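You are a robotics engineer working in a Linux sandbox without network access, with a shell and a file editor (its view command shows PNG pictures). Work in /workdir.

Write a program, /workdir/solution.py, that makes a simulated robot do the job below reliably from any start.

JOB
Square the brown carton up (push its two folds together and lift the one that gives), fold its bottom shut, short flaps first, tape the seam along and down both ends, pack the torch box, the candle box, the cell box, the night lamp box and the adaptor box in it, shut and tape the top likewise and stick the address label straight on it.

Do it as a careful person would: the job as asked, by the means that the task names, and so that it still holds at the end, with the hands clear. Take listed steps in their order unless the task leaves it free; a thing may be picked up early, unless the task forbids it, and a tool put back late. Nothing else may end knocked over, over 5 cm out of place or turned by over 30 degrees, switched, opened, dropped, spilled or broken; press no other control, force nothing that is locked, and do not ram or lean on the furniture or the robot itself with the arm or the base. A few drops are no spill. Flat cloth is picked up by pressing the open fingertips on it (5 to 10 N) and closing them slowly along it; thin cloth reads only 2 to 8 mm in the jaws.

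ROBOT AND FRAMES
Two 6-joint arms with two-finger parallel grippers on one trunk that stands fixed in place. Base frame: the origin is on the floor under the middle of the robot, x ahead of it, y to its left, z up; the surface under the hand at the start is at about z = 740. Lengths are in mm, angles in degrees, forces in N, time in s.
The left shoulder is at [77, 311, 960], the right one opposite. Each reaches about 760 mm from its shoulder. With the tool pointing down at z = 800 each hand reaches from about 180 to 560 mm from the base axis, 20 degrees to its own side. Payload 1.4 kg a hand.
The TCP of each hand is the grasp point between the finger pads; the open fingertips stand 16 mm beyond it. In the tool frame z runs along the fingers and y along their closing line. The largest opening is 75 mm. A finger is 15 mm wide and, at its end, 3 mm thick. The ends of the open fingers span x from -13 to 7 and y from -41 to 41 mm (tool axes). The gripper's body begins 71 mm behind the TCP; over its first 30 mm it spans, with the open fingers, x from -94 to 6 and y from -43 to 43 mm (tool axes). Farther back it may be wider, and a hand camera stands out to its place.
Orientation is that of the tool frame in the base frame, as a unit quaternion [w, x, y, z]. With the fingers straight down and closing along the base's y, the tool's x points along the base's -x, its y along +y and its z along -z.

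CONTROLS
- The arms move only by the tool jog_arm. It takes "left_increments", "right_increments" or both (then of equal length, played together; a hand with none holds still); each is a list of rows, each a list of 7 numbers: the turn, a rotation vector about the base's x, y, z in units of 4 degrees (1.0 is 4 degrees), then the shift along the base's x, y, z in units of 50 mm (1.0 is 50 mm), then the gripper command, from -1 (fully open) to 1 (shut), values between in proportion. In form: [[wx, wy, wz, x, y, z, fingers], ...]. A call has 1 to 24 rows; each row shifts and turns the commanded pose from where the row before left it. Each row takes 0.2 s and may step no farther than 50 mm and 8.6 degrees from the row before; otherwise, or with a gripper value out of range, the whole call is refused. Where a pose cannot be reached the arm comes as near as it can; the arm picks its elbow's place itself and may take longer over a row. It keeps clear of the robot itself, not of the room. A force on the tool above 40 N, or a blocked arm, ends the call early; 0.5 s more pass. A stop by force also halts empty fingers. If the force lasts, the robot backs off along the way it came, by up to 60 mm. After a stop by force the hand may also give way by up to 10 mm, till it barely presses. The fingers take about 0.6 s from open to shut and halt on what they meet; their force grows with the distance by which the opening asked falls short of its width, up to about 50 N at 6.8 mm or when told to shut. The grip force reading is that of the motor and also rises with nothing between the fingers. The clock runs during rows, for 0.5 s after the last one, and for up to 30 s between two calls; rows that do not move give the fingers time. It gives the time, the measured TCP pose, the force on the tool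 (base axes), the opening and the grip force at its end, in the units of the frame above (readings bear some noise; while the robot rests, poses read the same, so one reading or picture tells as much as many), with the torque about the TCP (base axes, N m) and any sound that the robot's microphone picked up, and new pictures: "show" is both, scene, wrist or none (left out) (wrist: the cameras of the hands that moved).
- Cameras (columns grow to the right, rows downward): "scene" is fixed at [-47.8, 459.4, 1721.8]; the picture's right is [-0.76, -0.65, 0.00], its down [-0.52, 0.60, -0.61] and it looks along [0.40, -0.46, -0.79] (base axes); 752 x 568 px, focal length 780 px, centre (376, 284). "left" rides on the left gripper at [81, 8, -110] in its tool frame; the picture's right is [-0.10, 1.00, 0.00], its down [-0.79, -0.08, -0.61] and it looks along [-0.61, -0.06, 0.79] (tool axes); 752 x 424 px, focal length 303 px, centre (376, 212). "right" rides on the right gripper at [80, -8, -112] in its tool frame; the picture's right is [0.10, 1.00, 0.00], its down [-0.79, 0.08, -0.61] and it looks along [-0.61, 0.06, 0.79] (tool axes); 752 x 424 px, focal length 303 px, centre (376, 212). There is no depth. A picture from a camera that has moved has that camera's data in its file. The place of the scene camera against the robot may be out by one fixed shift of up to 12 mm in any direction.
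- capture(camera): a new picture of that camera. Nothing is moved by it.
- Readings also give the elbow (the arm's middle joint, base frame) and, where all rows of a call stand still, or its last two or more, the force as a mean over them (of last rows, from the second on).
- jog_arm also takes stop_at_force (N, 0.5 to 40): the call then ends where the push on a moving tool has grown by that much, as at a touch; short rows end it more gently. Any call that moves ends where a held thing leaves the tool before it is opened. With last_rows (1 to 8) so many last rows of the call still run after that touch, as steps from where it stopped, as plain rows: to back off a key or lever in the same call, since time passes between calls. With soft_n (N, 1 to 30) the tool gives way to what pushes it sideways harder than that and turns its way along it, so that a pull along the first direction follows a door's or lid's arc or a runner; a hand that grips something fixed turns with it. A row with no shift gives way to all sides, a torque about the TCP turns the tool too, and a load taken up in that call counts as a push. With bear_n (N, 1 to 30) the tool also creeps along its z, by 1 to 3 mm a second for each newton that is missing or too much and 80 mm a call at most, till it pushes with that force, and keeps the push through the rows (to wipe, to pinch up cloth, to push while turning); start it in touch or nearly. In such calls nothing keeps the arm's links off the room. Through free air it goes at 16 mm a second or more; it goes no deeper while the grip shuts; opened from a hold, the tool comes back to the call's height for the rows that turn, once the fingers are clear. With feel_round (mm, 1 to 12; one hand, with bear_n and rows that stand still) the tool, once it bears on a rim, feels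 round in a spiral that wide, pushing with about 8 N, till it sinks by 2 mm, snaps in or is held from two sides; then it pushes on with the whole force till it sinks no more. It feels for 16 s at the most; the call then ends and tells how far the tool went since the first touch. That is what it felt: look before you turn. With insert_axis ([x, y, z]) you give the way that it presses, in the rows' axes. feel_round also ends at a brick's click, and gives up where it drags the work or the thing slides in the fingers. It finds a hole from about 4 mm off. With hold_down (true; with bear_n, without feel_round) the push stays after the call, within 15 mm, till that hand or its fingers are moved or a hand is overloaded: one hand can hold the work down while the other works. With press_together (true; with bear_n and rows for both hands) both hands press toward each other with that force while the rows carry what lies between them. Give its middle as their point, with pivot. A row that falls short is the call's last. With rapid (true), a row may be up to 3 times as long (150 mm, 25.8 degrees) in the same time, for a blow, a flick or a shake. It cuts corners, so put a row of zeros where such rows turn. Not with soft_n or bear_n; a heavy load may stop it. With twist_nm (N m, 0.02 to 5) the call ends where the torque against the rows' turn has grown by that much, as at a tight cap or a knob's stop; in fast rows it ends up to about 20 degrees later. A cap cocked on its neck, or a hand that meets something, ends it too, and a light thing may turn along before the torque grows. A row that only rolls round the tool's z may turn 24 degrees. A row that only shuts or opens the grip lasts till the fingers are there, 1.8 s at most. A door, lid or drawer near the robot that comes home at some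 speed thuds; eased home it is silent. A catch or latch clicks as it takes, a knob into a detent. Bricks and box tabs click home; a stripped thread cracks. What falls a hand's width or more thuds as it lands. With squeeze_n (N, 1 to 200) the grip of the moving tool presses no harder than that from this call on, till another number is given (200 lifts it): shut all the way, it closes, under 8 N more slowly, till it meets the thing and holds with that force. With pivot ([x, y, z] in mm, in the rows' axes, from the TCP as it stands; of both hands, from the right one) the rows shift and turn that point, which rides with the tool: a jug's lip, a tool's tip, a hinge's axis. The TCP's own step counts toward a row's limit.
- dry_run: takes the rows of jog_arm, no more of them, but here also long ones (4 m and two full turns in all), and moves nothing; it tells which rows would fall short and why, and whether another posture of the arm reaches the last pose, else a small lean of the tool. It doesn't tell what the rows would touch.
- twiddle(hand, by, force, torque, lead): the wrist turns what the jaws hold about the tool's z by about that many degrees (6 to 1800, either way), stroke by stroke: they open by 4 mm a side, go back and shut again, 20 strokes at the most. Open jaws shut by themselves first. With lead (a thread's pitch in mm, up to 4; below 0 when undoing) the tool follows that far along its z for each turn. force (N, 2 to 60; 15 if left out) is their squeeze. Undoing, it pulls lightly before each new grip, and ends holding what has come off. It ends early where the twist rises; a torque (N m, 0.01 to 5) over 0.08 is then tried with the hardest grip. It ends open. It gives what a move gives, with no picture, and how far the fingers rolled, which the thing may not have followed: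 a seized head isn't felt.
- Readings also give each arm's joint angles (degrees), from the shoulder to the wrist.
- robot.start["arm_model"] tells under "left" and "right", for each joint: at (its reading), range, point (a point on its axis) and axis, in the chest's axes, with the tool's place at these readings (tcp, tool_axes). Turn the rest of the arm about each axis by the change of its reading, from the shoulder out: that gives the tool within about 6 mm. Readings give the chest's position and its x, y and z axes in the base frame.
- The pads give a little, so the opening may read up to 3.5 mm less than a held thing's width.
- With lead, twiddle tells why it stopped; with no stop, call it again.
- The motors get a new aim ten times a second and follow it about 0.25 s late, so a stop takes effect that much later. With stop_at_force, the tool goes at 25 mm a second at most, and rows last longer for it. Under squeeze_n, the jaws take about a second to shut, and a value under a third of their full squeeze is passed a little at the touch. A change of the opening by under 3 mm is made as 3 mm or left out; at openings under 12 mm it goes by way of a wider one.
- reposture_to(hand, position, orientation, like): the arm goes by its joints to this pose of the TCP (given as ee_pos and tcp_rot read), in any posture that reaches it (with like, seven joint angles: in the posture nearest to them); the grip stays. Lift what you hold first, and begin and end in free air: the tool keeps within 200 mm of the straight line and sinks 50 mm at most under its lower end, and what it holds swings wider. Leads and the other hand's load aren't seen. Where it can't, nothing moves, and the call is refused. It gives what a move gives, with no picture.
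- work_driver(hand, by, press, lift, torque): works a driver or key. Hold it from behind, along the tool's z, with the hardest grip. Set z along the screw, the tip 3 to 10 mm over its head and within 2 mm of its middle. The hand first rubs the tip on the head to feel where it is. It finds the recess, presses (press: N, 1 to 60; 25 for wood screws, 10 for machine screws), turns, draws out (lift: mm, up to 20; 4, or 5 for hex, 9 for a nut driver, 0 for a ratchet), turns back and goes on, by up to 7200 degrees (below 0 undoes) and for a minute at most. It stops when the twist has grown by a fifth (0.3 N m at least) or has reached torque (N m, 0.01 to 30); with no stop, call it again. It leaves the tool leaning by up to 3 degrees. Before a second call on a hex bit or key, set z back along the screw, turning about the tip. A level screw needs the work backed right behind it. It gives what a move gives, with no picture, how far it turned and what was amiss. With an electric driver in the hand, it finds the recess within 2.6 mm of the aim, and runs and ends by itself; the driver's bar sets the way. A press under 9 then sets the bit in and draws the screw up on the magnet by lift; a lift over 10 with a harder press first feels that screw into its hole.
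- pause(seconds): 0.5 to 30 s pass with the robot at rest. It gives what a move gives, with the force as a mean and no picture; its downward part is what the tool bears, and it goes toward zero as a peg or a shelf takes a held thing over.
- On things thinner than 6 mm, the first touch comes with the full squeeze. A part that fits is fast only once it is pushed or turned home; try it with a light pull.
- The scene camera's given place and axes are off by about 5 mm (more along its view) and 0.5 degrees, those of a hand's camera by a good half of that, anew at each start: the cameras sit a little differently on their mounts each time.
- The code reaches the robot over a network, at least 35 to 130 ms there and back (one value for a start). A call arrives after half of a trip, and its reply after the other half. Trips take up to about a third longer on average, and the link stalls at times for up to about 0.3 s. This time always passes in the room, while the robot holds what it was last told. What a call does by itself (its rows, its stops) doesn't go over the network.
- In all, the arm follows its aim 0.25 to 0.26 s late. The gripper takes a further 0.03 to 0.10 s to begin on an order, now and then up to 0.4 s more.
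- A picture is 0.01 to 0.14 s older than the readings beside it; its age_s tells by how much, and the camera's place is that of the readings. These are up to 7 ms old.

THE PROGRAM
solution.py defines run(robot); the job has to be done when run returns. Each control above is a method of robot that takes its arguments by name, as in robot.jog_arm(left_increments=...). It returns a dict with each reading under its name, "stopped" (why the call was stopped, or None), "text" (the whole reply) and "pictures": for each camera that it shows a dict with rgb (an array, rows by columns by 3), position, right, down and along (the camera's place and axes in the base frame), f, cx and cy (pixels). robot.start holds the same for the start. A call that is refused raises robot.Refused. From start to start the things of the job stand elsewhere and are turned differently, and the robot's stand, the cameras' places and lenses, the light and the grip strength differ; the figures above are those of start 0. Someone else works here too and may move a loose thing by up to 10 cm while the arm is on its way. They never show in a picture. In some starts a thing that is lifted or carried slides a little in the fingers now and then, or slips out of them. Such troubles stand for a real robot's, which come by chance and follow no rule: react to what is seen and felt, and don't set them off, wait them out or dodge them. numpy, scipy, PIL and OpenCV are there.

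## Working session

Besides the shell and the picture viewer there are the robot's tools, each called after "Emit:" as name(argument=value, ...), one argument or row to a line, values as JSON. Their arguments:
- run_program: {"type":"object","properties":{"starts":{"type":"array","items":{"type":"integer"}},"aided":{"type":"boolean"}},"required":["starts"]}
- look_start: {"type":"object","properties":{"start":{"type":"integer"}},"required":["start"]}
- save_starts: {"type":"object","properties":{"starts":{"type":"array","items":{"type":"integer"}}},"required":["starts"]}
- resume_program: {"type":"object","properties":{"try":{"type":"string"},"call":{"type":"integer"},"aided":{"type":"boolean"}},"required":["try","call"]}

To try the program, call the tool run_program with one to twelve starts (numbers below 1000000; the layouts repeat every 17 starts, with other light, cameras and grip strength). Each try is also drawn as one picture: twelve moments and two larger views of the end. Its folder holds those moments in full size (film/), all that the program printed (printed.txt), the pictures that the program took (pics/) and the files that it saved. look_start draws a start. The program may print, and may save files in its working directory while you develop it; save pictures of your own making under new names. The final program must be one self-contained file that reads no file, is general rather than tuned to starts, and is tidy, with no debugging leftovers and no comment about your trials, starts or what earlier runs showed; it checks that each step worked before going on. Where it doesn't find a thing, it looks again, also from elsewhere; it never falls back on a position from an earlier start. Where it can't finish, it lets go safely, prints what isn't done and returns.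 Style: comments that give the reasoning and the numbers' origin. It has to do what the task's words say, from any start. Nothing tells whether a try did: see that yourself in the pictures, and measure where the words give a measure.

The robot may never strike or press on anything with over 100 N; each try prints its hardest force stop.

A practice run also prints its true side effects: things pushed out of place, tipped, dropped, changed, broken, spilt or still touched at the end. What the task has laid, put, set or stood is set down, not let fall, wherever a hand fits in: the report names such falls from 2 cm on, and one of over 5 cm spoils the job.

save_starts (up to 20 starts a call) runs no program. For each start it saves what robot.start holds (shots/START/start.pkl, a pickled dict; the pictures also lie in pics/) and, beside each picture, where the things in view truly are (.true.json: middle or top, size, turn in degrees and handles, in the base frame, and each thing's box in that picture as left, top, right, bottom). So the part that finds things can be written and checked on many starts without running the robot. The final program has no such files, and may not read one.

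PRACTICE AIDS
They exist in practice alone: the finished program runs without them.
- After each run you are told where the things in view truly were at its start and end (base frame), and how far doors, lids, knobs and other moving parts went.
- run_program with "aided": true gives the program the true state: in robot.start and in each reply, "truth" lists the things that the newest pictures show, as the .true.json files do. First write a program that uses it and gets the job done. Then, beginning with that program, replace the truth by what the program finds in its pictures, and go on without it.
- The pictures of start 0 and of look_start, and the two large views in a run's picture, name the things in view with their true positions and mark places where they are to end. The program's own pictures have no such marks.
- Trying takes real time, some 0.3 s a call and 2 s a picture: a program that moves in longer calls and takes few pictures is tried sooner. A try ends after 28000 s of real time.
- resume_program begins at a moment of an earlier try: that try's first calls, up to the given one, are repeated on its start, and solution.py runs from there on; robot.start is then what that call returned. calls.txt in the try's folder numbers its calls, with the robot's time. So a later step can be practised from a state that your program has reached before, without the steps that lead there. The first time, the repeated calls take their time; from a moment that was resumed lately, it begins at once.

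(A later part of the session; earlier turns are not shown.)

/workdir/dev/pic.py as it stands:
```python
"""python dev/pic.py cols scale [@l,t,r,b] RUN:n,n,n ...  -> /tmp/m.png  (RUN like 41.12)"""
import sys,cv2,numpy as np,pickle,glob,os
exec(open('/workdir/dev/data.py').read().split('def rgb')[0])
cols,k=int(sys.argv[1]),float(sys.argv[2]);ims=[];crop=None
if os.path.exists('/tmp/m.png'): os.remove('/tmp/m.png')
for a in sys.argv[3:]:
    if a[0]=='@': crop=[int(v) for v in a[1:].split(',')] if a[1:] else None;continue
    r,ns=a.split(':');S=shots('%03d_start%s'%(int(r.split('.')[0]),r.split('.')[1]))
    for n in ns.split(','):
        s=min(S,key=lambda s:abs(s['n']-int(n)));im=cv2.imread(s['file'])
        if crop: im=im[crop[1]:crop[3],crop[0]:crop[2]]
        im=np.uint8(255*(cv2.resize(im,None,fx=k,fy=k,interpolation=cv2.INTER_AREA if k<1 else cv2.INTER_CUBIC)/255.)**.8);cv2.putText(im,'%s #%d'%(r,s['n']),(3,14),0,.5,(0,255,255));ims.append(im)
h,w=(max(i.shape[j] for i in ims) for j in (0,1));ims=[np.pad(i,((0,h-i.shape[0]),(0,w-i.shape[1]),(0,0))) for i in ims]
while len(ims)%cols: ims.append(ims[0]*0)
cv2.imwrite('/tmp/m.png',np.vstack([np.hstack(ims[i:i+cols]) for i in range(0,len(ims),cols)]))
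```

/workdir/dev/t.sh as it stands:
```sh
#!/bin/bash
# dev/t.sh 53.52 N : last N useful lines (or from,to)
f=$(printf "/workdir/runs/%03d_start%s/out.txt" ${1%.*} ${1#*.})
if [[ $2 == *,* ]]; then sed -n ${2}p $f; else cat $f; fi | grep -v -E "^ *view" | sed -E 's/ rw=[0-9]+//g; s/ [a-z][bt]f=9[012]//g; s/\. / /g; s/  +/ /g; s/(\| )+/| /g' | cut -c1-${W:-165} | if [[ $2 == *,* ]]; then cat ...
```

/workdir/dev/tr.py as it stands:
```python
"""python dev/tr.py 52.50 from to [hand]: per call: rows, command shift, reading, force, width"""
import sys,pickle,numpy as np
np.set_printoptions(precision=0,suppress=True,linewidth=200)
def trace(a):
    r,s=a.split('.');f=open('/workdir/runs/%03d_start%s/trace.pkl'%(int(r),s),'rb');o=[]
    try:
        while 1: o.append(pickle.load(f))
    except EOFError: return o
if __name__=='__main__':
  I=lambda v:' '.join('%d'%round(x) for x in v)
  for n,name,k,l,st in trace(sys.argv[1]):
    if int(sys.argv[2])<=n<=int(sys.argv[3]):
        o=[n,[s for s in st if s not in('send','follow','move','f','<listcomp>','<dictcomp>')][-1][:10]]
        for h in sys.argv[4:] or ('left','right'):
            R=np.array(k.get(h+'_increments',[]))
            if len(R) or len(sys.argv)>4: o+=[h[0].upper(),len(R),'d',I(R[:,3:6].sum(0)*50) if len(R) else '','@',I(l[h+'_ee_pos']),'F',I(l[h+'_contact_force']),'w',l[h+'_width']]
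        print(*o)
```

```bash
cd /workdir; sed -n 400,700p src/h_carton.py
```

```text
def bring_to_work(bot):
    """Carry the empty carton to its work place, if it isn't there. It is the same both ways round."""
    for _ in range(3):
        carton = bot.things["carton"]
        if carton.pose[2, 2] > 0.5 and carton.pose[0, 0] - 0.6 * carton.pose[1, 0] < 0:
            carton.pose, carton.flaps = carton.pose @ rz(180), np.roll(carton.flaps, 2, 1)
        goal = bot.work_pose = cleared_place(bot, carton.but(pose=np.eye(4)))
        if carton.away_from(carton.but(pose=goal)) < 35:
            return
        carry_carton(bot, [goal, goal @ rz(180)])
        bot.look("carton", HANDS, carton_freedom())
    raise Trouble("the carton does not stand in its place")


def back_to_work(bot, attempt):
    """Bring the carton back if it has been pushed away and still has a flap to take it by.
    After two attempts, the work goes on where it stands."""
    carton = bot.look("carton", HANDS, carton_freedom(3, 15)) if attempt else bot.things["carton"]
    crowded = past_shoulder(carton.pose) < min(-15, past_shoulder(bot.work_pose) - 15)
    if attempt < 2 and (crowded or carton.away_from(carton.but(pose=bot.work_pose)) > 60) and carton.flaps[UPPER].min() < 70:
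        carry_carton(bot, [bot.work_pose])
        bot.look("carton", HANDS, carton_freedom(3, 15))


def stand_up(bot, attempt):
    if attempt:
        bot.look("carton", HANDS, carton_freedom())
    bring_to_work(bot)


def turn_over(bot, attempt):
    if bot.look("carton", HANDS, carton_freedom(3, 2)).flaps[UPPER].min() > 45:
        if bot.things["carton"].pose[2, 2] > 0.5:
            tip_over(bot)
        carton = bot.things["carton"]       # from here on its top flaps are the upper ones
        bot.things["carton"] = carton.but(pose=carton.pose @ ry(180), corner=180 - carton.corner,
                                          flaps=np.repeat([[0.0], [90.0]], 4, 1))
    bring_to_work(bot)
    spread_flaps(bot, [LEFT, RIGHT], 3)     # the boxes have to pass between them
    spread_flaps(bot, [NEAR, FAR], 6)


# ---------------------------------------------------------------------------------------------
# Folding flaps. A crease that is held for some seconds keeps 0.6 of its bend. A long flap jams
# on a short one that stands up by more than a few degrees, a short one on a long one that leans in.
# ---------------------------------------------------------------------------------------------

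KEPT, OVERFOLD, SHUT = 0.58, 150.0, 89.0
FOLDING_STEPS = 5, 12, 20, 30, 42, 60, 76, 86, 96, 115, 132, 143
FORK = 34.0             # the opening with which the fingers straddle a flap


def resistance(side, angle):
    """The newtons at the fingertips that a crease takes. It is as strong as it is long."""
    return np.interp(angle, (0, 12, 25, 60, 80), (1.5, 4.3, 6.3, 6.3, 5.2)) * (1 if side in (LEFT, RIGHT) else 0.72)


class Pusher:
    """A hand that folds one flap to the angle `last`. Its fingers straddle the flap and the outer
    one pushes with its pad: on the slippery back of a finger, the tube would slide and fold flat.
    Above the flap they shut, and roll so that the palm fits between the other flaps. A row is the
    hand's lean, tilt and roll, each at first and at last, and its place along the flap. A first
    roll below 0 means the other finger."""

    def __init__(self, hand, carton, side, last, row):
        self.hand, self.carton, self.side, self.last, self.row = hand, carton, side, last, row
        self.angle = carton.flaps[UPPER, side]
        self.extra = 0.0        # the push that this flap has needed beyond its usual resistance
        self.bearing = 0.0      # the weight that the hand puts on it while it holds it

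    def flap(self, angle):
        return self.carton.flap(self.side, UPPER, angle)

    def opening(self, angle):
        return FORK * (angle <= 60)

    def touch(self, angle, out=0):
        row, flap, share = self.row, self.flap(angle), max(angle, 0) / self.last
        lean, tilt = (row[..., i] + (row[..., i + 1] - row[..., i]) * share for i in (0, 2))
        finger = np.sign(row[..., 4])
        roll = 78 * finger + row[..., 4] + row[..., 5] * np.interp(angle, (60, min(self.last, 115)), (0, 1))
        attitude = self.carton.wall(self.side) @ ry(lean) @ rx(tilt) @ rz(roll) @ DOWN
        # Near the flap's edge the push is light; later the tips keep further from slipping off it.
        lever = np.interp(angle, (0, 50, 80, 150), (62, 60, 54, 48))
        pose, spot = touching(attitude, place(flap, vec(CARD + out, row[..., 6], lever)), -flap[:3, 0])
        inward = vec(0, finger * self.opening(angle) / 2, 0)
        return pose @ shift(inward), spot - inward

    def over(self):
        return raised(30) @ self.touch(self.angle, 12)[0]

    def hook(self, angle, inside=0):
        """The inner finger's pad against the flap's edge."""
        first, spot = self.touch(0)[0], vec(0, np.sign(self.row[4]) * FORK / 2, TIP - 14)
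        return shift(place(self.flap(angle), (-inside, self.row[6], FLAP)) - place(first, spot)) @ first, spot


def plan_pushers(bot, carton, sides, lasts, places=(0, 0)):
    """A pusher for each hand, for two opposite flaps."""
    others, folding = bot.blocks("carton"), [(side, UPPER) for side in sides]

    def pushers(rows):
        return [Pusher(hand, carton, *job) for hand, *job in zip(HANDS, sides, lasts, np.split(rows, 2, -1))]

    def risk(rows):
        both = pushers(rows)
        total = 0.03 * ((rows / ((40, 90, 20, 40, 90, 120, 900) * 2)) ** 2).sum(-1)
        total = total + sum(0.2 * nearness(bot.arm[p.hand].joints(p.over())[0][:, 2] - STRETCHED, 4) for p in both)
        for stage in (-90, 60, 76, 105, 180)[:4 + (max(lasts) > 105)]:
            angles = np.clip(stage, [p.angle for p in both], lasts)
            now, openings = carton.folded(sides, angles), {p.hand: p.opening(a) for p, a in zip(both, angles)}
            tools = {p.hand: p.touch(angle, 12 * (stage < 0))[0] for p, angle in zip(both, angles)}
            pushes = {p.hand: (-6 * now.flap(p.side)[:3, 0], vec(0, 0, TIP)) for p in both if stage > 0}
            total = total + bot.risk(tools, openings, others + now.blocks(folding), [now.panel(*f) for f in folding],
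                                     pushes=pushes)
            for p in both:      # only the very tips are to touch, and the inner one not at all
                tool, flap = tools[p.hand], now.flap(p.side)
                fingers = hand_balls(openings[p.hand])[:FINGER_COUNT]
                shanks = move_balls(tool, fingers[fingers[:, 2] < -10])
                total = total + nearness(gaps(shanks, [now.panel(p.side, UPPER)]).min(-1), 2)
                if not openings[p.hand]:
                    total = total + nearness(-tool[..., :3, 2] @ flap[:3, 0] - 0.1, 0.05)
                if stage == 76:     # the inner finger comes in over the flap's edge
                    total = total + nearness(np.sign(p.row[:, 4]) * (tool[..., :3, 1] @ flap[:3, 0]) + 0.05, 0.05)
        return total

    low, high = ([value for at in places for value in (*bounds, at + play)]
                 for bounds, play in (((-5, -25, -40, -40, -24, -100), -3), ((28, 50, 40, 40, 24, 100), 3)))
    return pushers(choose(risk, low, high, "fold the flaps", 900, 14))


def meet_flaps(bot, pushers):
    for p in pushers:
        bot.travel(p.hand, p.over(), opening=p.opening(p.angle))
    if len(pushers) == 2:
        bot.confirm_carton()
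    bot.move({p.hand: p.touch(p.angle, 12)[0] for p in pushers}, learn=0.9)
    bot.settle({p.hand: p.touch(p.angle, 2)[0] for p in pushers}, 2.5)


def push_step(bot, pushers, angle, holder):
    """Push the flaps to this angle; gives how far the worst one trails. A `holder` takes half of the level push."""
    poses, pushes, trailing = {}, {}, []
    for p in pushers:
        p.angle = max(angle, p.angle)
        bot.arm[p.hand].opening = p.opening(p.angle)
        poses[p.hand], spot = p.touch(p.angle)
        pushes[p.hand] = -(resistance(p.side, p.angle) + p.extra) * p.flap(p.angle)[:3, 0], spot
    if holder:
        poses[holder.hand], spot = holder.touch(holder.angle)
        pushes[holder.hand] = holder.bearing * DOWNWARD - pushes[pushers[0].hand][0] * (0.5, 0.5, 0), spot
    bot.move(poses, pushes, 60)
    for p in pushers:
        astray = rotate(inverse(p.flap(p.angle)), place(bot.arm[p.hand].pose - poses[p.hand], pushes[p.hand][1]))
        p.behind = astray  # DEBUG
        trailing.append(astray[0])
        bot.things["carton"].flaps[UPPER, p.side] = p.angle - astray[0]     # a millimetre makes a degree
        if norm(astray) > 26 or angle > 80 and bot.arm[p.hand].width > 0.5:
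            raise Trouble("a flap jams")
        # A hand gives by 0.2 N a mm. Deep in the carton it truly trails more than it reads.
        p.extra = np.clip(p.extra + 0.2 * astray[0], 0 if angle > 140 else -1.8, 4)
    log("   ", angle, *[a for p in pushers for a in (p.hand[0], p.behind.round(), round(p.extra, 1))])  # DEBUG
    return max(trailing)


def push_flaps(bot, pushers, last, holder=None):
    """Fold in short steps, and let a trailing flap catch up before going on: a fingertip that
    is held back swings down the flap, where it has less leverage still."""
    for angle in [a for a in FOLDING_STEPS if min(p.angle for p in pushers) < a < last] + [last, last]:
        for _ in range(3):
            if push_step(bot, pushers, angle, holder) < 8:
                break
        40 < angle < 65 and peek(bot)  # DEBUG
    peek(bot)  # DEBUG


def spread_flaps(bot, sides, most):
    """Draw two opposite flaps apart if one leans in by more than `most`. They keep a third of the bend."""
    for angle in (-22, -32):
        carton = bot.things["carton"]
        if carton.flaps[UPPER, sides].max() <= most or carton.flaps[UPPER].max() > 30:
            break
        pushers = plan_pushers(bot, carton, sides, (SHUT, SHUT))
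        bot.rest("right")
        meet_flaps(bot, pushers)
        bot.move({p.hand: p.hook(p.angle, 10)[0] for p in pushers})
        for stage in (angle / 2, angle):
            bot.move({p.hand: p.hook(stage)[0] for p in pushers},
                     {p.hand: (0.8 * resistance(p.side, -stage) * p.flap(stage)[:3, 0], p.hook(stage)[1]) for p in pushers}, 60)
        bot.wait(2)
        peek(bot)  # DEBUG
        bot.move({p.hand: [p.hook(angle / 3, 12)[0], raised(35) @ p.hook(angle / 3, 12)[0]] for p in pushers})
        carton.flaps[UPPER, sides] = angle / 4
        bot.look("carton", HANDS, carton_freedom(3, 15))


def hold_flap(bot, pusher, force):
    """Bear down on a shut flap, which also holds the carton still."""
    pusher.angle, pusher.bearing = pusher.last + 1, force
    for share in (0.5, 1):
        bot.press(pusher.hand, pusher.touch(pusher.angle), share * force)


def leave_flaps(bot, pushers, rest):
    """Let the flaps spring back against the fingertips, and lift these off."""
    bot.move({p.hand: [p.touch((p.last + rest) / 2, 3)[0], p.touch(rest, 3)[0], raised(15) @ p.touch(rest, 15)[0] @ raised(-20)]
              for p in pushers}, speed=100)
    bot.things["carton"].flaps[UPPER, [p.side for p in pushers]] = rest


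def shut_last_flap(bot, left, right):
    """The left flap, held down, keeps both short ones out of the right one's way."""
    push_flaps(bot, [right], SHUT, left)
    bot.wait(6)
    leave_flaps(bot, [left, right], KEPT * SHUT)
    if bot.look("carton", HANDS, carton_freedom(3, 15)).flaps[UPPER].min() < 38:
        raise Trouble("a flap sprang open again")


def fold_bottom(bot, attempt):
    """The empty tube slides easily, so opposite flaps are begun at once and the pushes cancel."""
    back_to_work(bot, attempt)
    spread_flaps(bot, [LEFT, RIGHT], 3)
    carton = bot.things["carton"]
    if carton.flaps[UPPER, [LEFT, RIGHT]].max() < 30:
        short = plan_pushers(bot, carton, (NEAR, FAR), (OVERFOLD, OVERFOLD))
        bot.rest("right")
        meet_flaps(bot, short)
        push_flaps(bot, short, OVERFOLD + 4 * attempt)
        bot.wait(8 + 5 * attempt)
        leave_flaps(bot, short, KEPT * OVERFOLD)
        carton = bot.look("carton", HANDS, carton_freedom(flaps=15))
        if carton.flaps[UPPER, [NEAR, FAR]].min() < 80:
            raise Trouble("a flap sprang open again")
    left, right = long = plan_pushers(bot, carton, (LEFT, RIGHT), (SHUT, SHUT))
    bot.rest("right")
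    meet_flaps(bot, long)
    if left.angle < 35:
        push_flaps(bot, long, 42)
        right.bearing = 2.5
        push_flaps(bot, [left], 60, right)
        right.angle, right.bearing = right.angle - 12, 0    # it springs back by that much
    push_flaps(bot, [left], 86, right)
    hold_flap(bot, left, 20)
    shut_last_flap(bot, left, right)


def make_way(bot, holder, left):
    """Swing the hand that holds a short flap out of the left flap's way, about its fingertips.
    The right flap may be brushed aside by it."""
    carton = bot.things["carton"].folded([RIGHT], -12)
    swept = [carton.folded([LEFT], angle).panel(LEFT, UPPER) for angle in np.linspace(15, SHUT, 7)]
    balls = hand_balls(0)
    balls[:, 3] += 0.2 * np.minimum(TIP - balls[:, 2], 90)      # for a true lean that is 10 degrees off

    def swung(by):
        return Pusher("right", holder.carton, holder.side, holder.last, holder.row + by @ np.eye(7)[1:6:2])

    def risk(by):
        held = {"right": swung(by).touch(holder.last)[0]}
        total = nearness(gaps(move_balls(held["right"], balls), swept).min(-1), 4) + 0.1 * norm(by / 30) ** 2
        total = total + bot.risk(held, 0, bot.blocks("carton") + [carton.panel(RIGHT, UPPER)], alone=True)
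        return total + sum(bot.risk({"left": tool, **held}, {"left": FORK, "right": 0}, [], margin=4)
                           for tool in [left.over()] + [left.touch(angle)[0] for angle in (30, 60, SHUT)]) / 2

    holder.row = swung(choose(risk, (-20, -10, -40), (20, 25, 40), "make way for the flap")).row
    hold_flap(bot, holder, holder.bearing)


def fold_top(bot, attempt):
    """The boxes lie under the far flap, so it can't be creased hard enough to stay down. The right
    hand holds it until the left long flap lies on it."""
    if not attempt:
        bot.look("carton", HANDS, carton_freedom(3, 15))
    back_to_work(bot, attempt)
    spread_flaps(bot, [LEFT, RIGHT], 3 - 2 * min(attempt, 1))
    carton, far = bot.things["carton"], None
    left, right = plan_pushers(bot, carton.folded((NEAR, FAR), 90), (LEFT, RIGHT), (SHUT, SHUT), (-12, 10))
    bot.rest("right")
    if left.angle < 30:
        close, far = short = plan_pushers(bot, carton, (NEAR, FAR), (OVERFOLD, 98), (20, -24))
        meet_flaps(bot, short)
        push_flaps(bot, short, 96)
        hold_flap(bot, far, 25)
        push_flaps(bot, [close], OVERFOLD + 4 * attempt, far)
        bot.wait(8 + 5 * attempt)
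        leave_flaps(bot, [close], KEPT * OVERFOLD)
        make_way(bot, far, left)
    meet_flaps(bot, [left])
    push_flaps(bot, [left], 86, far)
    hold_flap(bot, left, 22)
    if far:
        leave_flaps(bot, [far], 86)
    meet_flaps(bot, [right])
    shut_last_flap(bot, left, right)
```

```bash
cd /workdir; W=170 dev/t.sh 64.95 255,345
```

```text
 see #480 candle box 0.89 [469 39 962.] -27.1 err [-3 0 0.] 1.0 tilt 1
 see #483 carton 0.96 [441 53 792.] -27.3 c 92.0 [-1 0 2 2.] err [-1 -0 -0.] | [408, -15, 792] yaw 153.0 tilt 90 lw=87
 plan pack the candle box [ 7.8 -13.6 -17 -11.9 -5.9 -0.1 6.8] risk 0.97
 why wall:2 wall:3 | rim:8 wall:4 rim:3 rim:4 rim:8 | |
 #492 [410, -13, 792] yaw 151.0 tilt 90 ltf=-2 lw=87
 slot ('can', array([ 40., 32., -31.]), 0)
== 8 packing the cell box call 492 t=740 cpu=85
 see #495 cell box 0.91 [667 14 752.] -29.0 err [4 2 0.] 1.1 tilt 0
 plan reach the cell box [-10 48.5 -7.9 -3.9 333 -96.8 -6.3] risk 0.95
 why risk150:-97 | |
 by right 90
 see #499 cell box 0.94 [662 15 752.] 60.2 err [-1 4 0.] 0.3 tilt 0
 width 50.8
 plan pack the cell box [ 20 2.6 12 -10.8 -5.2 -3.7 0.9 8.2 18.8] risk 2.03
 why rim:7 wall:-2 wall:2 | rim:5 wall:1 rim:7 wall:3 rim:3 rim:6 | |
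 see #513 cell box 0.91 [335 -97 752.] -7.7 err [-0 -0 0.] 0.4 tilt 0
 width 0.0
!! TROUBLE the cell box was missed
 #519 [410, -13, 792] yaw 151.0 tilt 90 ltf=-2 lw=87
 see #526 carton 0.94 [446 54 792.] -28.9 c 92.4 [-2 0 1 2.] err [ 1 -0 -1.] | [410, -13, 792] yaw 151.0 tilt 90 ltf=-2 lw=87
 see #530 cell box 0.57 [ 337 -142 752.] 24.9 err [ 17 -39 -22.] 33.0 tilt 90
 see #533 cell box 0.93 [ 321 -108 773.] 50.7 err [ 1 -5 -1.] -31.2 tilt 90
 plan pack the cell box [ 7.7 3.3 11.2 -12.8 -23.1 -14.4 2.4 11.5 18.4] risk 0.22
 see #536 cell box 0.89 [ 319 -105 773.] -120.8 err [-1 -2 -1.] -22.6 tilt 90
 width 23.8
 held cell box [-2.1 0.1 -1.6] [-0.1 1.9 0 ] 3.7
 see #546 cell box 0.92 [452 54 960.] -28.9 err [-1 2 -1.] 3.3 tilt 90
 see #546 cell box 0.82 [451 54 958.] -28.8 err [-2 2 -3.] 3.3 tilt 90
 see #549 carton 0.95 [446 55 792.] -28.8 c 90.9 [-0 2 2 2.] err [-1 1 -1.] | [410, -13, 792] yaw 151.0 tilt 90 ltf=-2 lw=87
 plan pack the cell box [ 10.5 -5.4 -3.3 -17.3 3.5 10.1 19.4] risk 0.26
 #557 [410, -13, 792] yaw 151.0 tilt 90 ltf=-2 lw=87
 slot ('cel', array([-7., 35., 17.]), 90)
== 9 packing the night lamp box call 557 t=851 cpu=105
 see #560 night lamp box 0.91 [672 217 760.] 16.3 err [-1 3 0.] 0.4 tilt 0
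 plan pack the night lamp box [ 11.2 36.7 12 -2.2 -10.1 -24.6 -11.4 -9.9 -5.7] risk 0.51
 why | rim:8 | |
 see #563 night lamp box 0.92 [671 216 760.] 16.4 err [-2 2 0.] 0.5 tilt 0
 width 48.7
 held night lamp box [-3.4 -0 0.5] [ 0.1 -1.2 0.1] 4.5
 see #573 night lamp box 0.85 [494 32 967.] -28.8 err [ 1 -1 0.] 0.3 tilt 1
 see #573 night lamp box 0.84 [491 33 966.] -28.7 err [-2 1 -1.] 0.5 tilt 1
 see #576 carton 0.96 [446 53 792.] -29.2 c 91.5 [-1 0 2 2.] err [-1 -0 -1.] | [410, -13, 792] yaw 151.0 tilt 90 ltf=-2 lw=87
 plan pack the night lamp box [ 12 1.8 -1.3 -20 -8.8 -7.3 -0.9] risk 0.39
 #584 [410, -13, 792] yaw 151.0 tilt 90 lw=87
 slot ('nig', array([ 56., -32., 13.]), 0)
== 10 packing the adaptor box call 584 t=886 cpu=111
 see #587 adaptor box 0.91 [351 256 760.] 54.6 err [-3 1 0.] 0.7 tilt 0
 plan reach the adaptor box [ -0.7 9.6 0.3 0 550.9 243.8 -14.9] risk 0.07
 by left 0
 see #590 adaptor box 0.91 [351 255 760.] 54.2 err [-4 0 0.] 0.3 tilt 0
 width 49.3
 plan pack the adaptor box [ 5.9 42 11.4 -1.5 -2.9 -11.5 -3.7 -8.7 7 ] risk 0.63
 why wall:4 | rim:8 | rim:7 | |
 see #602 adaptor box 0.91 [553 245 760.] -14.6 err [-1 3 0.] 0.6 tilt 0
 width 49.3
 held adaptor box [ 0.2 -0.1 5.2] [ 0.1 6.2 -0 ] 8.6
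 see #610 adaptor box 0.77 [507 23 964.] -29.0 err [ 1 -1 -3.] 0.1 tilt 1
 see #610 adaptor box 0.88 [505 24 968.] -29.0 err [-0 0 1.] 0.2 tilt 1
 see #613 carton 0.96 [446 53 792.] -29.2 c 91.4 [-1 -0 2 1.] err [-1 -0 -1.] | [410, -13, 792] yaw 151.0 tilt 90 lw=87
 plan pack the adaptor box [ 12 -2.7 -10.8 -18.9 2.3 -16.7 2.1] risk 0.53
 why | rim:8 | |
 #623 [410, -13, 792] yaw 151.0 tilt 90 lw=87
 slot ('ada', array([72., 35., 7.]), 3)
== 11 folding the top call 623 t=942 cpu=121
 see #628 carton 0.97 [446 54 791.] -29.0 c 92.3 [-2 -2 1 2.] err [ 0 0 -1.] | [410, -13, 792] yaw 151.0 tilt 90 lw=87
 plan fold the flaps [ -3 44.6 -16.4 -38 -23.8 36.5 -9.3 18 50 0.6 16.6 0.6 23.1 12.6] risk 0.19
 plan fold the flaps [ 23.9 12.8 -2.2 9 -23.3 -77.6 22.9 2.5 14.7 36.2 24.7 0.6 12.7 -22.8] risk 1.07
 why | risk0.05:0 | |
 see #634 carton 0.96 [445 56 792.] -28.8 c 92.3 [-1 -3 1 0.] err [-1 1 -0.] | [410, -13, 792] yaw 151.0 tilt 90 lw=87
 5 l [-2 -1 3.] -0.4 r [-4 -2 0.] -0.8
 12 l [-1 -0 3.] -0.5 r [-0 -2 0.] -0.9
 20 l [-0 -0 2.] -0.6 r [ 2 -2 -0.] -0.4
 30 l [0 0 1.] -0.6 r [ 7 -2 -0.] 0.9
 42 l [1 0 0.] -0.4 r [ 2 -3 1.] 1.4
 #643 [410, -13, 792] yaw 151.0 tilt 90 ltf=36 lw=87 rtf=42
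 60 l [-1 1 1.] -0.6 r [-3 -3 2.] 0.8
 #645 [410, -13, 792] yaw 151.0 tilt 90 ltf=62 lw=87 rtf=62
 76 l [ 2 3 14.] -0.3 r [-8 -4 17.] -0.8
 86 l [ 3 6 12.] 0.4 r [ 0 -3 12.] -0.7
 96 l [1 6 8.] 0.7 r [ 3 -2 9.] -0.1
 96 l [2 5 8.] 1.0 r [ 2 -3 9.] 0.4
 #650 [411, -14, 792] yaw 151.0 tilt 90 ltf=94 lw=87 rtf=95
```

```bash
cd /workdir; sed -n 1,228p src/d_things.py; grep -n "^BOXES\|^LENGTH\|^CARD\|^TABLE\|^FLAP" src/*.py
```

```text
# ---------------------------------------------------------------------------------------------
# The things of the job, each made of blocks. Their sizes are those of the real things.
# ---------------------------------------------------------------------------------------------

TABLE, TABLE_SIZE = 740.0, vec(700, 930, 1)
LENGTH, WIDTH, DEPTH, FLAP, CARD = 220.0, 150.0, 102.0, 75.0, 3.5   # from crease to crease
FAR, LEFT, NEAR, RIGHT = range(4)       # the carton's sides, counted round its z from its +x
UPPER, LOWER = range(2)
BOXES = {"torch box": (125, 38, 38), "candle box": (130, 46, 30), "cell box": (68, 48, 24),
         "night lamp box": (75, 50, 40), "adaptor box": (66, 50, 40)}
BOX_COLOURS = dict(zip(BOXES, ("black", "white", "orange", "blue", "green")))
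LABEL, LABEL_LEVEL = vec(114, 76, 0.3), TABLE + 75
BOARD_LEAN, BOARD_LEVEL = 30.0, TABLE + 133

# The tape gun lies on its side. Its origin is the middle of the handle; x runs toward the roller.
GUN_LEVEL = TABLE + 29
HANDLE = vec(128, 19.5, 31)
ROLL, ROLL_RADIUS, HUB_RADIUS = vec(129.3, 26.3, 0), 54.0, 37.0
ROLLER, ROLLER_RADIUS = vec(234.2, -33.2, 0), 12.0
GUN_WEIGHT, GUN_BALANCE = 4.0, vec(135, 15, 0)
ON_NOSE = rx(-90) @ rz(45)      # standing on roll and roller, with the handle in the air


def block(middle, size):
    return shift(middle), vec(*size) / 2


# The robot's own deck, mast and arm mounts, which it refuses to touch.
BODY = [block((0, 0, 832), (330, 900, 66)), block((0, 0, 1300), (80, 80, 900)),
        block((60, 300, 930), (100, 100, 120)), block((60, -300, 930), (100, 100, 120))]


class Thing:
    """A rigid thing, made of the blocks `parts`. In a picture it is found by its `marks` and
    measured by the outline of its `skin`, both lists of (colour, block), and by its `rims`, which
    are circles (middle, radius). A block of no colour only hides others."""

    hand = None

    def __init__(self, pose, parts, skin=(), marks=(), rims=()):
        self.pose, self.parts, self.skin, self.marks, self.rims = pose, parts, skin, marks, rims

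    def blocks(self):
        return [(self.pose @ pose, half) for pose, half in self.parts]

    def looks(self):
        return [(colour, (self.pose @ pose, half)) for colour, (pose, half) in self.skin]

    def but(self, **changes):
        other = copy.deepcopy(self)
        vars(other).update(changes)
        return other

    def away_from(self, other):
        """How far it lies from another copy of itself, at the corner that differs most."""
        return norm(corners(self.blocks()) - corners(other.blocks())).max()

    def tumbled(self):
        """The other ways in which it could lie here after a mishap."""
        return []

    def varied(self, by):
        """A copy, shifted (three numbers) and turned (three more) about its origin, or in the axes
        of the hand that holds it."""
        axes = shift(origin(self.pose)) if self.hand is None else self.hand
        return self.but(pose=axes @ twist(by) @ inverse(axes) @ self.pose)


class Box(Thing):
    """One of the boxes to pack. Its `size` is taken along the axes of its pose."""

    def __init__(self, name, pose, size=None):
        self.name, self.size, colour = name, vec(*BOXES[name]) if size is None else size, BOX_COLOURS[name]
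        body, lid = block((0, 0, 0), self.size), block(self.size * (0, 0, 0.5), self.size * (1, 1, 0.01))
        # The white box's sides are as grey as the table, and the black one is known by its print.
        shown = lid if colour == "white" else body
        super().__init__(pose, [body], [(colour, shown)], [("yellow" if colour == "black" else colour, shown)])

    def reframed(self, turn):
        """The same box, described in axes that are turned by right angles."""
        return Box(self.name, self.pose @ turn, np.abs(rotate(inverse(turn), self.size)))

    def tumbled(self):
        sizes = [self.size[list(order)] for order in ((0, 1, 2), (0, 2, 1), (2, 1, 0))]
        return [Box(self.name, levelled(self.pose, TABLE + size[2] / 2), size) for size in sizes]


class Gun(Thing):
    def __init__(self, pose):
        handle, hub = block((4, 0, 0), HANDLE), block(ROLL + (0, 0, 24), (52, 52, 2))
        roll = [(shift(ROLL) @ rz(angle), vec(47, 27, 28)) for angle in (0, 60, 120)]
        rims = [(middle + (0, 0, 25), radius)
                for middle, radius in ((ROLL, ROLL_RADIUS), (ROLL, HUB_RADIUS), (ROLLER, ROLLER_RADIUS))]
        super().__init__(pose, [handle, block(ROLLER + (-18, 10, 0), (60, 44, 56))] + roll,
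                         [("red", handle)], [("red", handle), ("red", hub)], rims)
        if self.lie():      # the rims may not show then, and the steel plate hides what is behind it
            plate = [block((102, 11, -28), (106, 58, 2)), (shift(178, -12, -28) @ rz(-25), vec(55, 24, 1))]
            self.skin += [("orange", (shift(ROLL) @ rz(angle), vec(53, 14, 24))) for angle in range(0, 180, 30)]
            self.skin += [(None, part) for part in plate]
            self.marks = [("red", handle)] + [("orange", part) for part in roll]

    def lie(self):
        """By how much the handle's upper side is turned from the right one: 0, 90, 180 or 270."""
        return 90 * (round(atan2(-self.pose[2, 1], self.pose[2, 2]) / 90) % 4)

    def tumbled(self):
        """It can lie on either side, or stand on any two of handle, roll and roller."""
        turns = np.eye(4), rx(180) @ ry(4), rx(90) @ rz(7), rx(-90) @ rz(-21.5), ON_NOSE
        return [Gun(grounded(self, levelled(self.pose) @ turn)) for turn in turns]


def label_at(pose):
    sheet = block((0, 0, 0), LABEL)
    return Thing(pose, [sheet], [("white", sheet)])


def feeder_at(pose):
    """The label feeder. Its origin is the middle of the label, which sticks out toward -x."""
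    label, body = block((0, 0, 0), LABEL), block((32, 0, -38), (109, 113, 74))
    return Thing(pose, [label, body], [("white", label), ("black", body)])


def board_at(pose):
    """The leaflet that leans at the back of the table."""
    sheet = ry(BOARD_LEAN), vec(2, 420, 297) / 2
    return Thing(pose, [sheet], [("white", sheet)])


def table_at(pose):
    """The table's top. Its parts are the spaces to keep out of: the strip at its back where spares
    are kept, the wall behind it, and what stands on the benches to its left and right."""
    border = [b for s in (-1, 1) for b in (block((335 * s, 0, 0), (30, 930, 1)), block((0, 450 * s, 0), (700, 30, 1)))]
    return Thing(pose, [block((260, 0, 30), (180, 930, 60)), block((400, 0, 300), (100, 2000, 600)),
                        block((0, 700, 35), (700, 400, 70)), block((0, 840, 100), (700, 400, 200)),
                        block((230, 700, 130), (240, 440, 260)), block((50, -740, 125), (600, 400, 250))],
                 [("grey", block((0, 0, 0), TABLE_SIZE))], [("grey", strip) for strip in border])


class Carton(Thing):
    """A tube of four walls with a flap at both ends of each.

    The origin is the tube's middle, z its axis and x the way of the seams. `corner` is the angle
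    between the walls; `flaps[level, side]` is 0 in line with the wall and 90 when shut."""

    def __init__(self, pose, corner=90.0):
        super().__init__(pose, [])
        self.corner, self.flaps = corner, np.zeros((2, 4))

    def wall(self, side):
        """The frame on the middle of a wall's inner face, with x pointing outward."""
        half_turn = self.pose @ rz(180 * (side // 2))
        if side in (FAR, NEAR):
            return half_turn @ shift(LENGTH / 2, 0, 0) @ rz(self.corner - 90)
        return half_turn @ shift(vec(cos(self.corner), sin(self.corner), 0) * WIDTH / 2) @ rz(90)

    def flap(self, side, level=UPPER, angle=None):
        """The frame on a flap's crease, with z running up the flap."""
        angle = self.flaps[level, side] if angle is None else angle
        crease = DEPTH / 2 - (4 if side in (FAR, NEAR) else 0)    # short flaps lie under long ones
        return self.wall(side) @ rx(180 * level) @ shift(0, 0, crease) @ ry(-angle)

    def panel(self, side, level=None):
        """The block of a wall or, given a level, of a flap."""
        span = WIDTH if side in (FAR, NEAR) else LENGTH
        if level is None:
            return self.wall(side) @ shift(CARD / 2, 0, 0), vec(CARD, span, DEPTH) / 2
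        span -= 2 * CARD if side in (FAR, NEAR) else 0
        return self.flap(side, level) @ shift(CARD / 2, 0, FLAP / 2), vec(CARD, span, FLAP) / 2

    def blocks(self, without=()):
        return [self.panel(side, level) for side in range(4) for level in (None, UPPER, LOWER)
                if (side, level) not in without]

    def looks(self):
        return [("brown", panel) for panel in self.blocks()]

    def away_from(self, other):
        return norm(corners(self.blocks()[::3]) - corners(other.blocks()[::3])).max()     # by the walls alone

    def varied(self, by):
        """The seventh number changes the corner, and eight more change the flaps."""
        other = super().varied(by)
        other.corner, other.flaps = self.corner + by[6], self.flaps + np.reshape(by[7:], (2, 4))
        # The wall that it may be lying on stays where it is.
        other.pose = other.but(corner=self.corner).wall(RIGHT) @ inverse(other.wall(RIGHT)) @ other.pose
        return other

    def bed(self):
        """When it lies on a long wall: the frame on the table under that wall's middle, with the
        upper flaps toward -x and the far wall toward -y."""
        return self.wall(RIGHT) @ shift(CARD, 0, 0) @ ry(-90) @ rz(180)

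    def lying(self, bed, corner):
        other = self.but(pose=np.eye(4), corner=corner)
        return other.but(pose=bed @ inverse(other.bed()))

    def folded(self, sides, angle):
        other = self.but()
        other.flaps[UPPER, list(sides)] = angle
        return other

    def tumbled(self):
        tipped = [self.pose @ turn(angle) for turn in (rx, ry) for angle in (90, -90)]
        return [self.folded((LEFT, RIGHT), 10)] + [self.but(pose=grounded(self, pose)) for pose in tipped
                                                   if abs(pose[2, 2] + self.pose[2, 2] - 1) < 0.5]


def grounded(thing, pose):
    """The pose, raised or lowered until the thing just touches the table."""
    return raised(TABLE - corners(thing.but(pose=pose).blocks())[..., 2].min(-1)) @ pose


def fill(blocks, spacing):
    """Balls spread through the blocks, about `spacing` apart."""
    balls = []
    for pose, half in blocks:
        radius = np.clip(half.min(), 5, spacing / 2)
        inner = np.maximum(half - 0.7 * radius, 0) * (half > radius)
        grid = np.meshgrid(*[np.linspace(-i, i, int(np.ceil(2 * i / spacing)) + 1) for i in inner])
        balls.append(move_balls(pose, vec(*grid, radius).reshape(-1, 4)))
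    return np.vstack(balls)


def corners(blocks):
    signs = vec(*np.meshgrid(*[(-1, 1)] * 3)).reshape(-1, 3)
    return np.concatenate([place_all(pose, signs * half) for pose, half in blocks], -2)


src/d_things.py:5:TABLE, TABLE_SIZE = 740.0, vec(700, 930, 1)
src/d_things.py:6:LENGTH, WIDTH, DEPTH, FLAP, CARD = 220.0, 150.0, 102.0, 75.0, 3.5   # from crease to crease
src/d_things.py:9:BOXES = {"torch box": (125, 38, 38), "candle box": (130, 46, 30), "cell box": (68, 48, 24),
```

```bash
cd /workdir; python dev/pic.py 2 0.9 64.95:512,513,519,530 2>&1 | tail -3; python dev/tr.py 64.95 508 520 left
```

```text
508 fingers L 0 d  @ 336 351 1095 F 1 0 2 w 0.0
509 move_box L 0 d  @ 336 351 1095 F 0 0 0 w 0.0
510 travel L 0 d  @ 336 351 1095 F 2 0 2 w 0.0
511 travel L 17 d 14 -446 -287 @ 347 -101 817 F 2 -2 1 w 75.1
514 settle L 4 d 6 -4 -54 @ 351 -100 782 F -6 8 7 w 74.8
515 settle L 2 d -1 -5 -17 @ 352 -117 760 F 4 -6 8 w 74.8
516 settle L 2 d 4 12 11 @ 360 -106 759 F 3 -4 1 w 74.8
517 settle L 1 d -7 -4 6 @ 355 -103 760 F 0 0 0 w 75.1
518 fingers L 7 d 0 0 0 @ 352 -101 759 F -1 2 1 w 0.0
520 free_hand L 5 d -2 -4 72 @ 348 -97 817 F 0 2 -1 w 0.0
```

View /tmp/m.png

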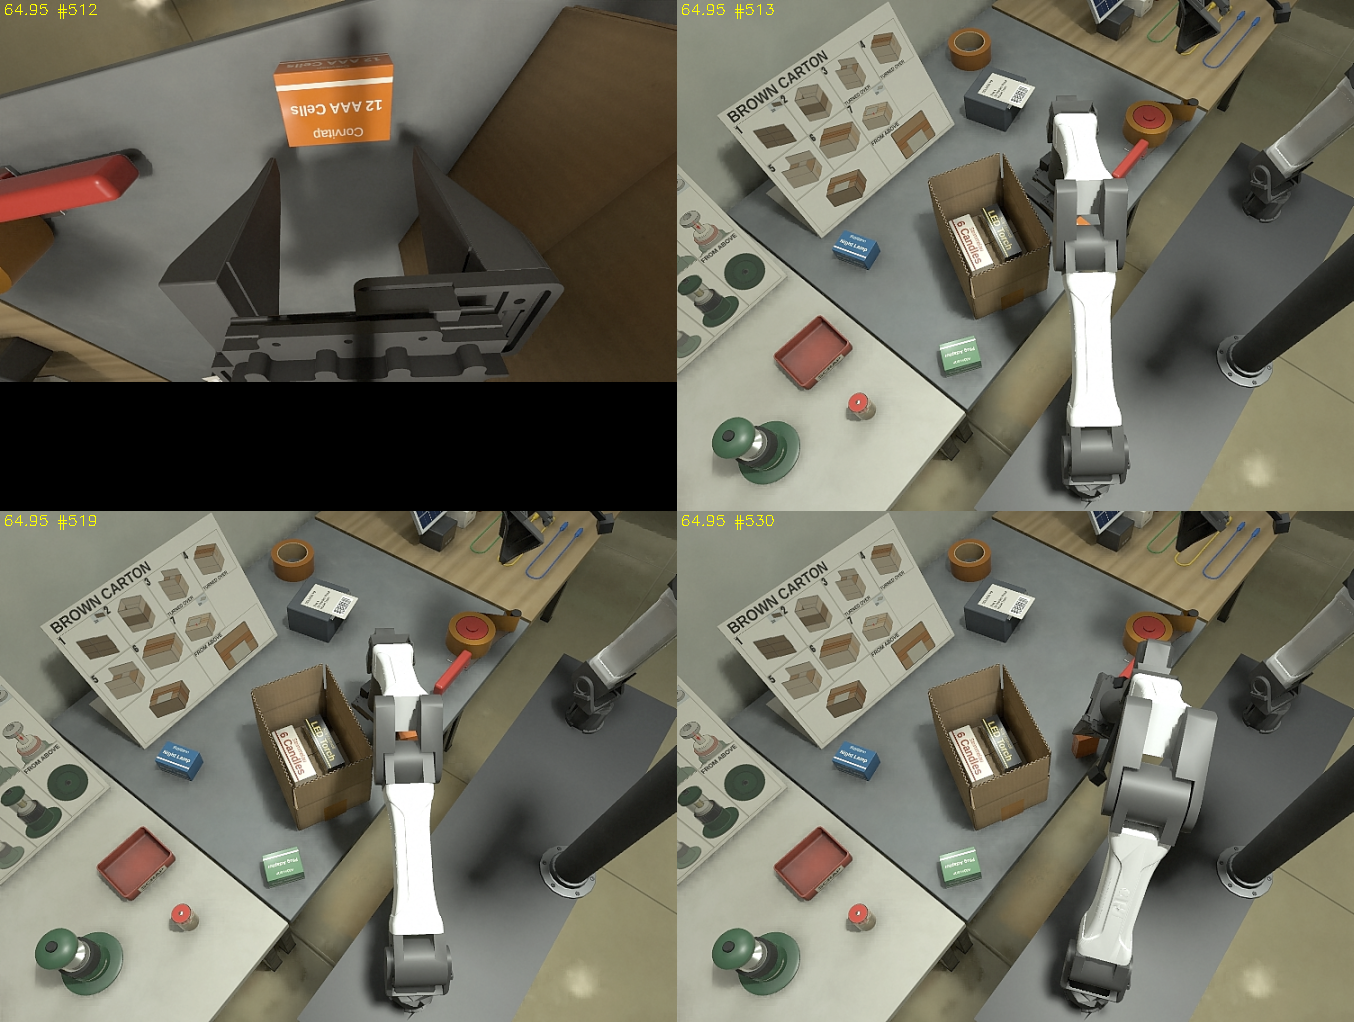

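```bash
cd /workdir; ls runs | sed 's/_.*//' | sort | uniq -c | tail -12; for d in runs/05[5-9]_* runs/06*; do f=$d/out.txt; [ -f $f ] || continue; n=$(grep -E "see #[0-9]+ [a-z ]+ box" $f | grep -E "tilt (8|9)[0-9]" | awk '{print $3}' | sort -u | tr '\n' ' '); s=$(grep -c "left the tool" $f); echo "$d slips=$s tumbled=$n"; done | grep -v "slips=0 tumbled=$"
```

```text
      6 053
      1 054
      1 055
      1 056
      1 057
      1 058
      1 059
      8 060
      1 061
     10 062
      1 063
     10 064
runs/060_start72 slips=2 tumbled=
runs/060_start77 slips=2 tumbled=
runs/060_start79 slips=3 tumbled=
runs/062_start68 slips=2 tumbled=
runs/062_start83 slips=2 tumbled=
runs/062_start84 slips=4 tumbled=
runs/064_start101 slips=2 tumbled=
runs/064_start86 slips=6 tumbled=
runs/064_start89 slips=2 tumbled=
runs/064_start91 slips=2 tumbled=
runs/064_start95 slips=0 tumbled=cell 
```

```bash
cd /workdir; for d in runs/06[24]_*; do echo "--- $d"; awk '/^==/{st=$2} /TROUBLE/{print NR" "st": "$0}' $d/out.txt | cut -c1-110; done
```

```text
--- runs/062_start68
23 0: !! TROUBLE the cell box has been moved
63 0: !! TROUBLE stopped in row 2 (right hand): the held thing left the tool; the commanded pose is now the me
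93 0: !! TROUBLE the cell box has been moved
476 15: !! TROUBLE the label was missed
492 15: !! TROUBLE the feeder has been moved
506 15: !! TROUBLE the feeder has been moved
--- runs/062_start69
29 0: !! TROUBLE the cell box has been moved
69 0: !! TROUBLE the night lamp box has been moved
--- runs/062_start76
--- runs/062_start77
200 5: !! TROUBLE the cell box has been moved
420 15: !! TROUBLE the label was missed
436 15: !! TROUBLE the feeder has been moved
449 15: !! TROUBLE the feeder can't be found
--- runs/062_start78
226 7: !! TROUBLE the candle box can't be found
239 7: !! TROUBLE the candle box can't be found
252 7: !! TROUBLE the candle box can't be found
265 7: !! TROUBLE the candle box can't be found
--- runs/062_start80
--- runs/062_start81
271 10: !! TROUBLE the adaptor box has been moved
286 10: !! TROUBLE stopped in row 1 (left hand): the force on the tool passed its limit at 40 N (the readings 
--- runs/062_start82
26 0: !! TROUBLE the cell box has been moved
--- runs/062_start83
186 4: !! TROUBLE stopped in row 24 (right hand): the held thing left the tool; the commanded pose is now the 
--- runs/062_start84
176 5: !! TROUBLE stopped in row 16 (left hand): the arm was blocked; the commanded pose is now the measured o
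228 7: !! TROUBLE the candle box was missed
263 8: !! TROUBLE the cell box has been moved
344 11: !! TROUBLE a flap jams
461 12: !! TROUBLE the tape has a gap
478 12: !! TROUBLE stopped in row 5 (left hand): the arm was blocked (hand on something outside); the commande
482 12: !! TROUBLE in let_go stopped in row 12 (right hand): the held thing left the tool; the commanded pose 
491 12: !! TROUBLE stopped in row 6 (right hand): the held thing left the tool; the commanded pose is now the 
512 12: !! TROUBLE stopped in row 5 (left hand): the arm was blocked (hand on something outside); the commande
--- runs/064_start101
29 0: !! TROUBLE the lower layer could not be pinned
41 0: !! TROUBLE the candle box has been moved
53 0: !! TROUBLE the candle box has been moved
98 0: !! TROUBLE stopped in row 8 (right hand): the held thing left the tool; the commanded pose is now the me
130 0: !! TROUBLE the candle box has been moved
156 0: !! TROUBLE no room to reach the cell box
183 0: !! TROUBLE no room to reach the cell box
--- runs/064_start86
31 0: !! TROUBLE stopped in row 5 (left hand): the held thing left the tool; the commanded pose is now the mea
62 0: !! TROUBLE stopped in row 4 (left hand): the held thing left the tool; the commanded pose is now the mea
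77 0: !! TROUBLE stopped in row 4 (left hand): the held thing left the tool; the commanded pose is now the mea
79 0: !! TROUBLE in let_go something is in the hand's way
117 0: !! TROUBLE the adaptor box has been moved
131 0: !! TROUBLE the carton has been moved
204 0: !! TROUBLE no room to square up
237 0: !! TROUBLE stopped in row 4 (right hand): the force on the tool passed its limit at 40 N (the readings 
--- runs/064_start87
267 10: !! TROUBLE the adaptor box has been moved
278 10: !! TROUBLE something is in the hand's way
290 10: !! TROUBLE the adaptor box was missed
304 10: !! TROUBLE the adaptor box can't be found
317 10: !! TROUBLE the adaptor box can't be found
330 10: !! TROUBLE the adaptor box can't be found
--- runs/064_start88
--- runs/064_start89
29 0: !! TROUBLE stopped in row 1 (left hand): the held thing left the tool; the commanded pose is now the mea
31 0: !! TROUBLE in let_go something is in the hand's way
209 3: !! TROUBLE the tape has a gap
--- runs/064_start90
222 8: !! TROUBLE the cell box has been moved
268 10: !! TROUBLE the adaptor box was missed
392 12: !! TROUBLE the tape has a gap
444 12: !! TROUBLE the tape has a gap
--- runs/064_start91
265 9: !! TROUBLE the night lamp box has been moved
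361 12: !! TROUBLE stopped in row 8 (right hand): the held thing left the tool; the commanded pose is now the 
--- runs/064_start92
76 0: !! TROUBLE the candle box has been moved
100 0: !! TROUBLE the carton has been moved
291 7: !! TROUBLE the candle box has been moved
--- runs/064_start95
41 0: !! TROUBLE the lower layer could not be pinned
218 5: !! TROUBLE the cell box has been moved
273 8: !! TROUBLE the cell box was missed
404 12: !! TROUBLE the roller has come off the top
424 12: !! TROUBLE stopped in row 5 (left hand): the force on the tool passed its limit at 41 N (the readings 
454 12: !! TROUBLE no room to hold the carton
471 12: !! TROUBLE stopped in row 5 (left hand): the force on the tool passed its limit at 41 N (the readings 
501 12: !! TROUBLE no room to hold the carton
521 12: !! TROUBLE stopped in row 5 (left hand): the force on the tool passed its limit at 41 N (the readings 
--- runs/064_start96
```

```bash
cd /workdir; W=170 dev/t.sh 64.87 258,300; echo ....; W=170 dev/t.sh 64.101 128,200
```

```text
 #516 [473, 123, 792] yaw -28.0 tilt 90 lw=87
 slot ('nig', array([ 57., -34., 13.]), 0)
== 10 packing the adaptor box call 516 t=755 cpu=84
 see #519 adaptor box 0.93 [642 -31 760.] 74.1 err [2 0 0.] 0.5 tilt 0
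 plan reach the adaptor box [ 1.2 45.7 -3.1 -6.4 387.2 -98.5 6.2] risk 0.54
 why risk150:-98 | |
 by right 0
 see #523 adaptor box 0.89 [681 -65 760.] 73.1 err [3 7 0.] 1.5 tilt 0
!! TROUBLE the adaptor box has been moved
 #524 [473, 123, 792] yaw -28.0 tilt 90 lw=87
 see #531 carton 0.95 [443 53 792.] -28.0 c 92.4 [-1 -1 0 1.] err [ 1 1 -0.] | [473, 123, 792] yaw -28.0 tilt 90 lw=87
 see #535 adaptor box 0.93 [682 -70 760.] 72.4 err [4 3 0.] 0.8 tilt 0
 plan reach the adaptor box [ -0.8 45.1 -19.4 -12 385.6 -99.3 29.3] risk 1.40
 why risk150:-99 | palm:5 | palm:5 | |
 by right 0
 see #539 adaptor box 0.87 [681 -67 760.] 72.2 err [2 6 0.] 0.6 tilt 0
!! TROUBLE something is in the hand's way
 #541 [473, 123, 792] yaw -28.0 tilt 90 lw=87
 see #548 carton 0.97 [442 53 792.] -28.3 c 93.0 [-2 -1 2 1.] err [-0 2 -1.] | [473, 123, 792] yaw -28.0 tilt 90 lw=87
 see #552 adaptor box 0.93 [686 -71 760.] 73.0 err [4 1 0.] -0.6 tilt 0
 plan reach the adaptor box [ 10 37.3 20 12 355.2 -83.9 -34.7] risk 2.18
 why risk150:-84 risk4:1 | palm:6 | |
 by right 90
 see #556 adaptor box 0.91 [684 -69 760.] -16.5 err [2 3 0.] -0.2 tilt 0
 width 73.8
!! TROUBLE the adaptor box was missed
 #562 [473, 123, 792] yaw -28.0 tilt 90 lw=87
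 >> 567 heard: crack
 see #570 carton 0.90 [442 54 792.] -28.2 c 92.2 [-1 58 2 2.] err [ 0 2 -0.] | [473, 123, 792] yaw -28.0 tilt 90 lw=87
 see #574 adaptor box 0.32 [758 -62 760.] -0.6 err [ 421 277 -304.] -30.2 tilt 1
 see #577 adaptor box 0.53 [847 -67 760.] 88.1 err [ 510 272 -304.] -31.6 tilt 1
....
 see #283 candle box 0.89 [579 186 755.] -14.3 err [-0 1 0.] -0.5 tilt 0
 see #286 candle box 0.90 [579 189 755.] -14.0 err [0 3 0.] -0.1 tilt 0
!! TROUBLE the candle box has been moved
 #287 [532, 57, 742] yaw -106.0 tilt 0 lw=10
 see #294 carton 0.94 [518 -12 757.] -105.4 c 10.4 [0 0 0 0.] err [-1 2 0.] | [532, 57, 742] yaw -106.0 tilt 0 lw=10
 plan stand the carton [453 -34.7 -39.8] risk 0.45
 why risk10:15 | |
 plan reach the candle box [ 8.6 33.6 -4.4 11 652.7 216.4 10.9] risk 3.69
 why risk10:5 risk8:-1 risk150:216 | finger:0 | risk10:-2 | risk10:4
 by left 0
 see #298 candle box 0.91 [580 189 755.] -13.9 err [0 4 0.] -0.1 tilt 0
 width 51.1
 plan reach the cell box [ -7.3 44.9 10.5 7.3 363.8 93.6 47.6] risk 6.79
 why risk10:-5 risk8:-7 risk8:-3 risk150:94 | finger:2 palm:5 | risk10:14 | risk10:10
 plan drag the cell box [ 3.8 3.9 -5.3 51.8] risk 1.86
 why risk25:11 pair:2 risk70:-3 | |
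 see #324 cell box 0.93 [718 148 752.] -31.4 err [ 1 -0 0.] -0.6 tilt 0
 plan reach the cell box [ -4.9 47.7 11.5 11.8 366 93 12.3] risk 6.79
 why risk10:-3 risk8:-4 risk8:-8 risk150:93 | palm:5 | finger:3 | risk10:6
 plan drag the cell box [ 1.3 5.8 -5.9 52.3] risk 1.87
 why risk25:10 pair:2 risk70:0 | |
 see #337 cell box 0.90 [718 149 752.] -31.1 err [1 1 0.] -0.2 tilt 0
 plan reach the cell box [ -5.7 47.4 9.6 12 365.5 93.9 11.7] risk 6.79
 why risk10:-3 risk8:-4 risk8:-7 risk150:94 | finger:3 | risk10:7
!! TROUBLE no room to reach the cell box
 #338 [530, 57, 742] yaw -104.0 tilt 0 lw=9
 see #345 carton 0.95 [519 -14 756.] -103.9 c 9.2 [0 0 0 0.] err [0 1 0.] | [530, 57, 742] yaw -104.0 tilt 0 lw=9
 plan stand the carton [453.1 -35.5 -40 ] risk 0.45
 why | |
 plan reach the candle box [ -2.1 40 0.3 -3.1 672.8 220.8 22.9] risk 2.82
 why risk8:-1 risk150:221 | finger:3 risk10:-4 | risk10:5
 by left 0
 see #349 candle box 0.82 [653 215 755.] 21.4 err [2 4 0.] 0.2 tilt 0
 see #352 candle box 0.86 [652 213 755.] 21.1 err [1 2 0.] -0.1 tilt 0
 width 46.5
 plan reach the cell box [ 5.2 48.8 10.9 4.9 365.8 95.1 50.1] risk 6.16
 why risk10:-6 risk8:-4 risk8:-2 risk150:95 | palm:4 | joint:5 | risk10:12 | risk10:6
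 plan drag the cell box [ 5.1 8 -13.9 52.7] risk 1.67
 why risk25:13 pair:3 risk70:-3 | |
 see #378 cell box 0.89 [719 148 752.] -31.4 err [ 3 -1 0.] -0.6 tilt 0
 plan reach the cell box [ -4.2 46.8 11 6.5 364.5 95 48.1] risk 6.28
 why risk10:-6 risk8:-6 risk8:-1 risk150:95 | palm:5 | risk10:10
 plan drag the cell box [ 3.8 9.9 -14.6 53.8] risk 1.66
 why risk25:13 pair:4 risk70:-1 | |
 see #389 cell box 0.91 [718 148 752.] -31.2 err [ 2 -0 0.] -0.4 tilt 0
 plan reach the cell box [ -2.5 49.1 6.9 10.1 367.1 92.8 11.2] risk 6.26
 why risk10:-1 risk8:-3 risk8:-8 risk150:93 | finger:1 | risk10:7
!! TROUBLE no room to reach the cell box
 #390 [530, 57, 742] yaw -104.0 tilt 0 lw=9
 #393 [530, 57, 742] yaw -104.0 tilt 0 lw=9
END 0 squaring the carton: no room to reach the cell box
```

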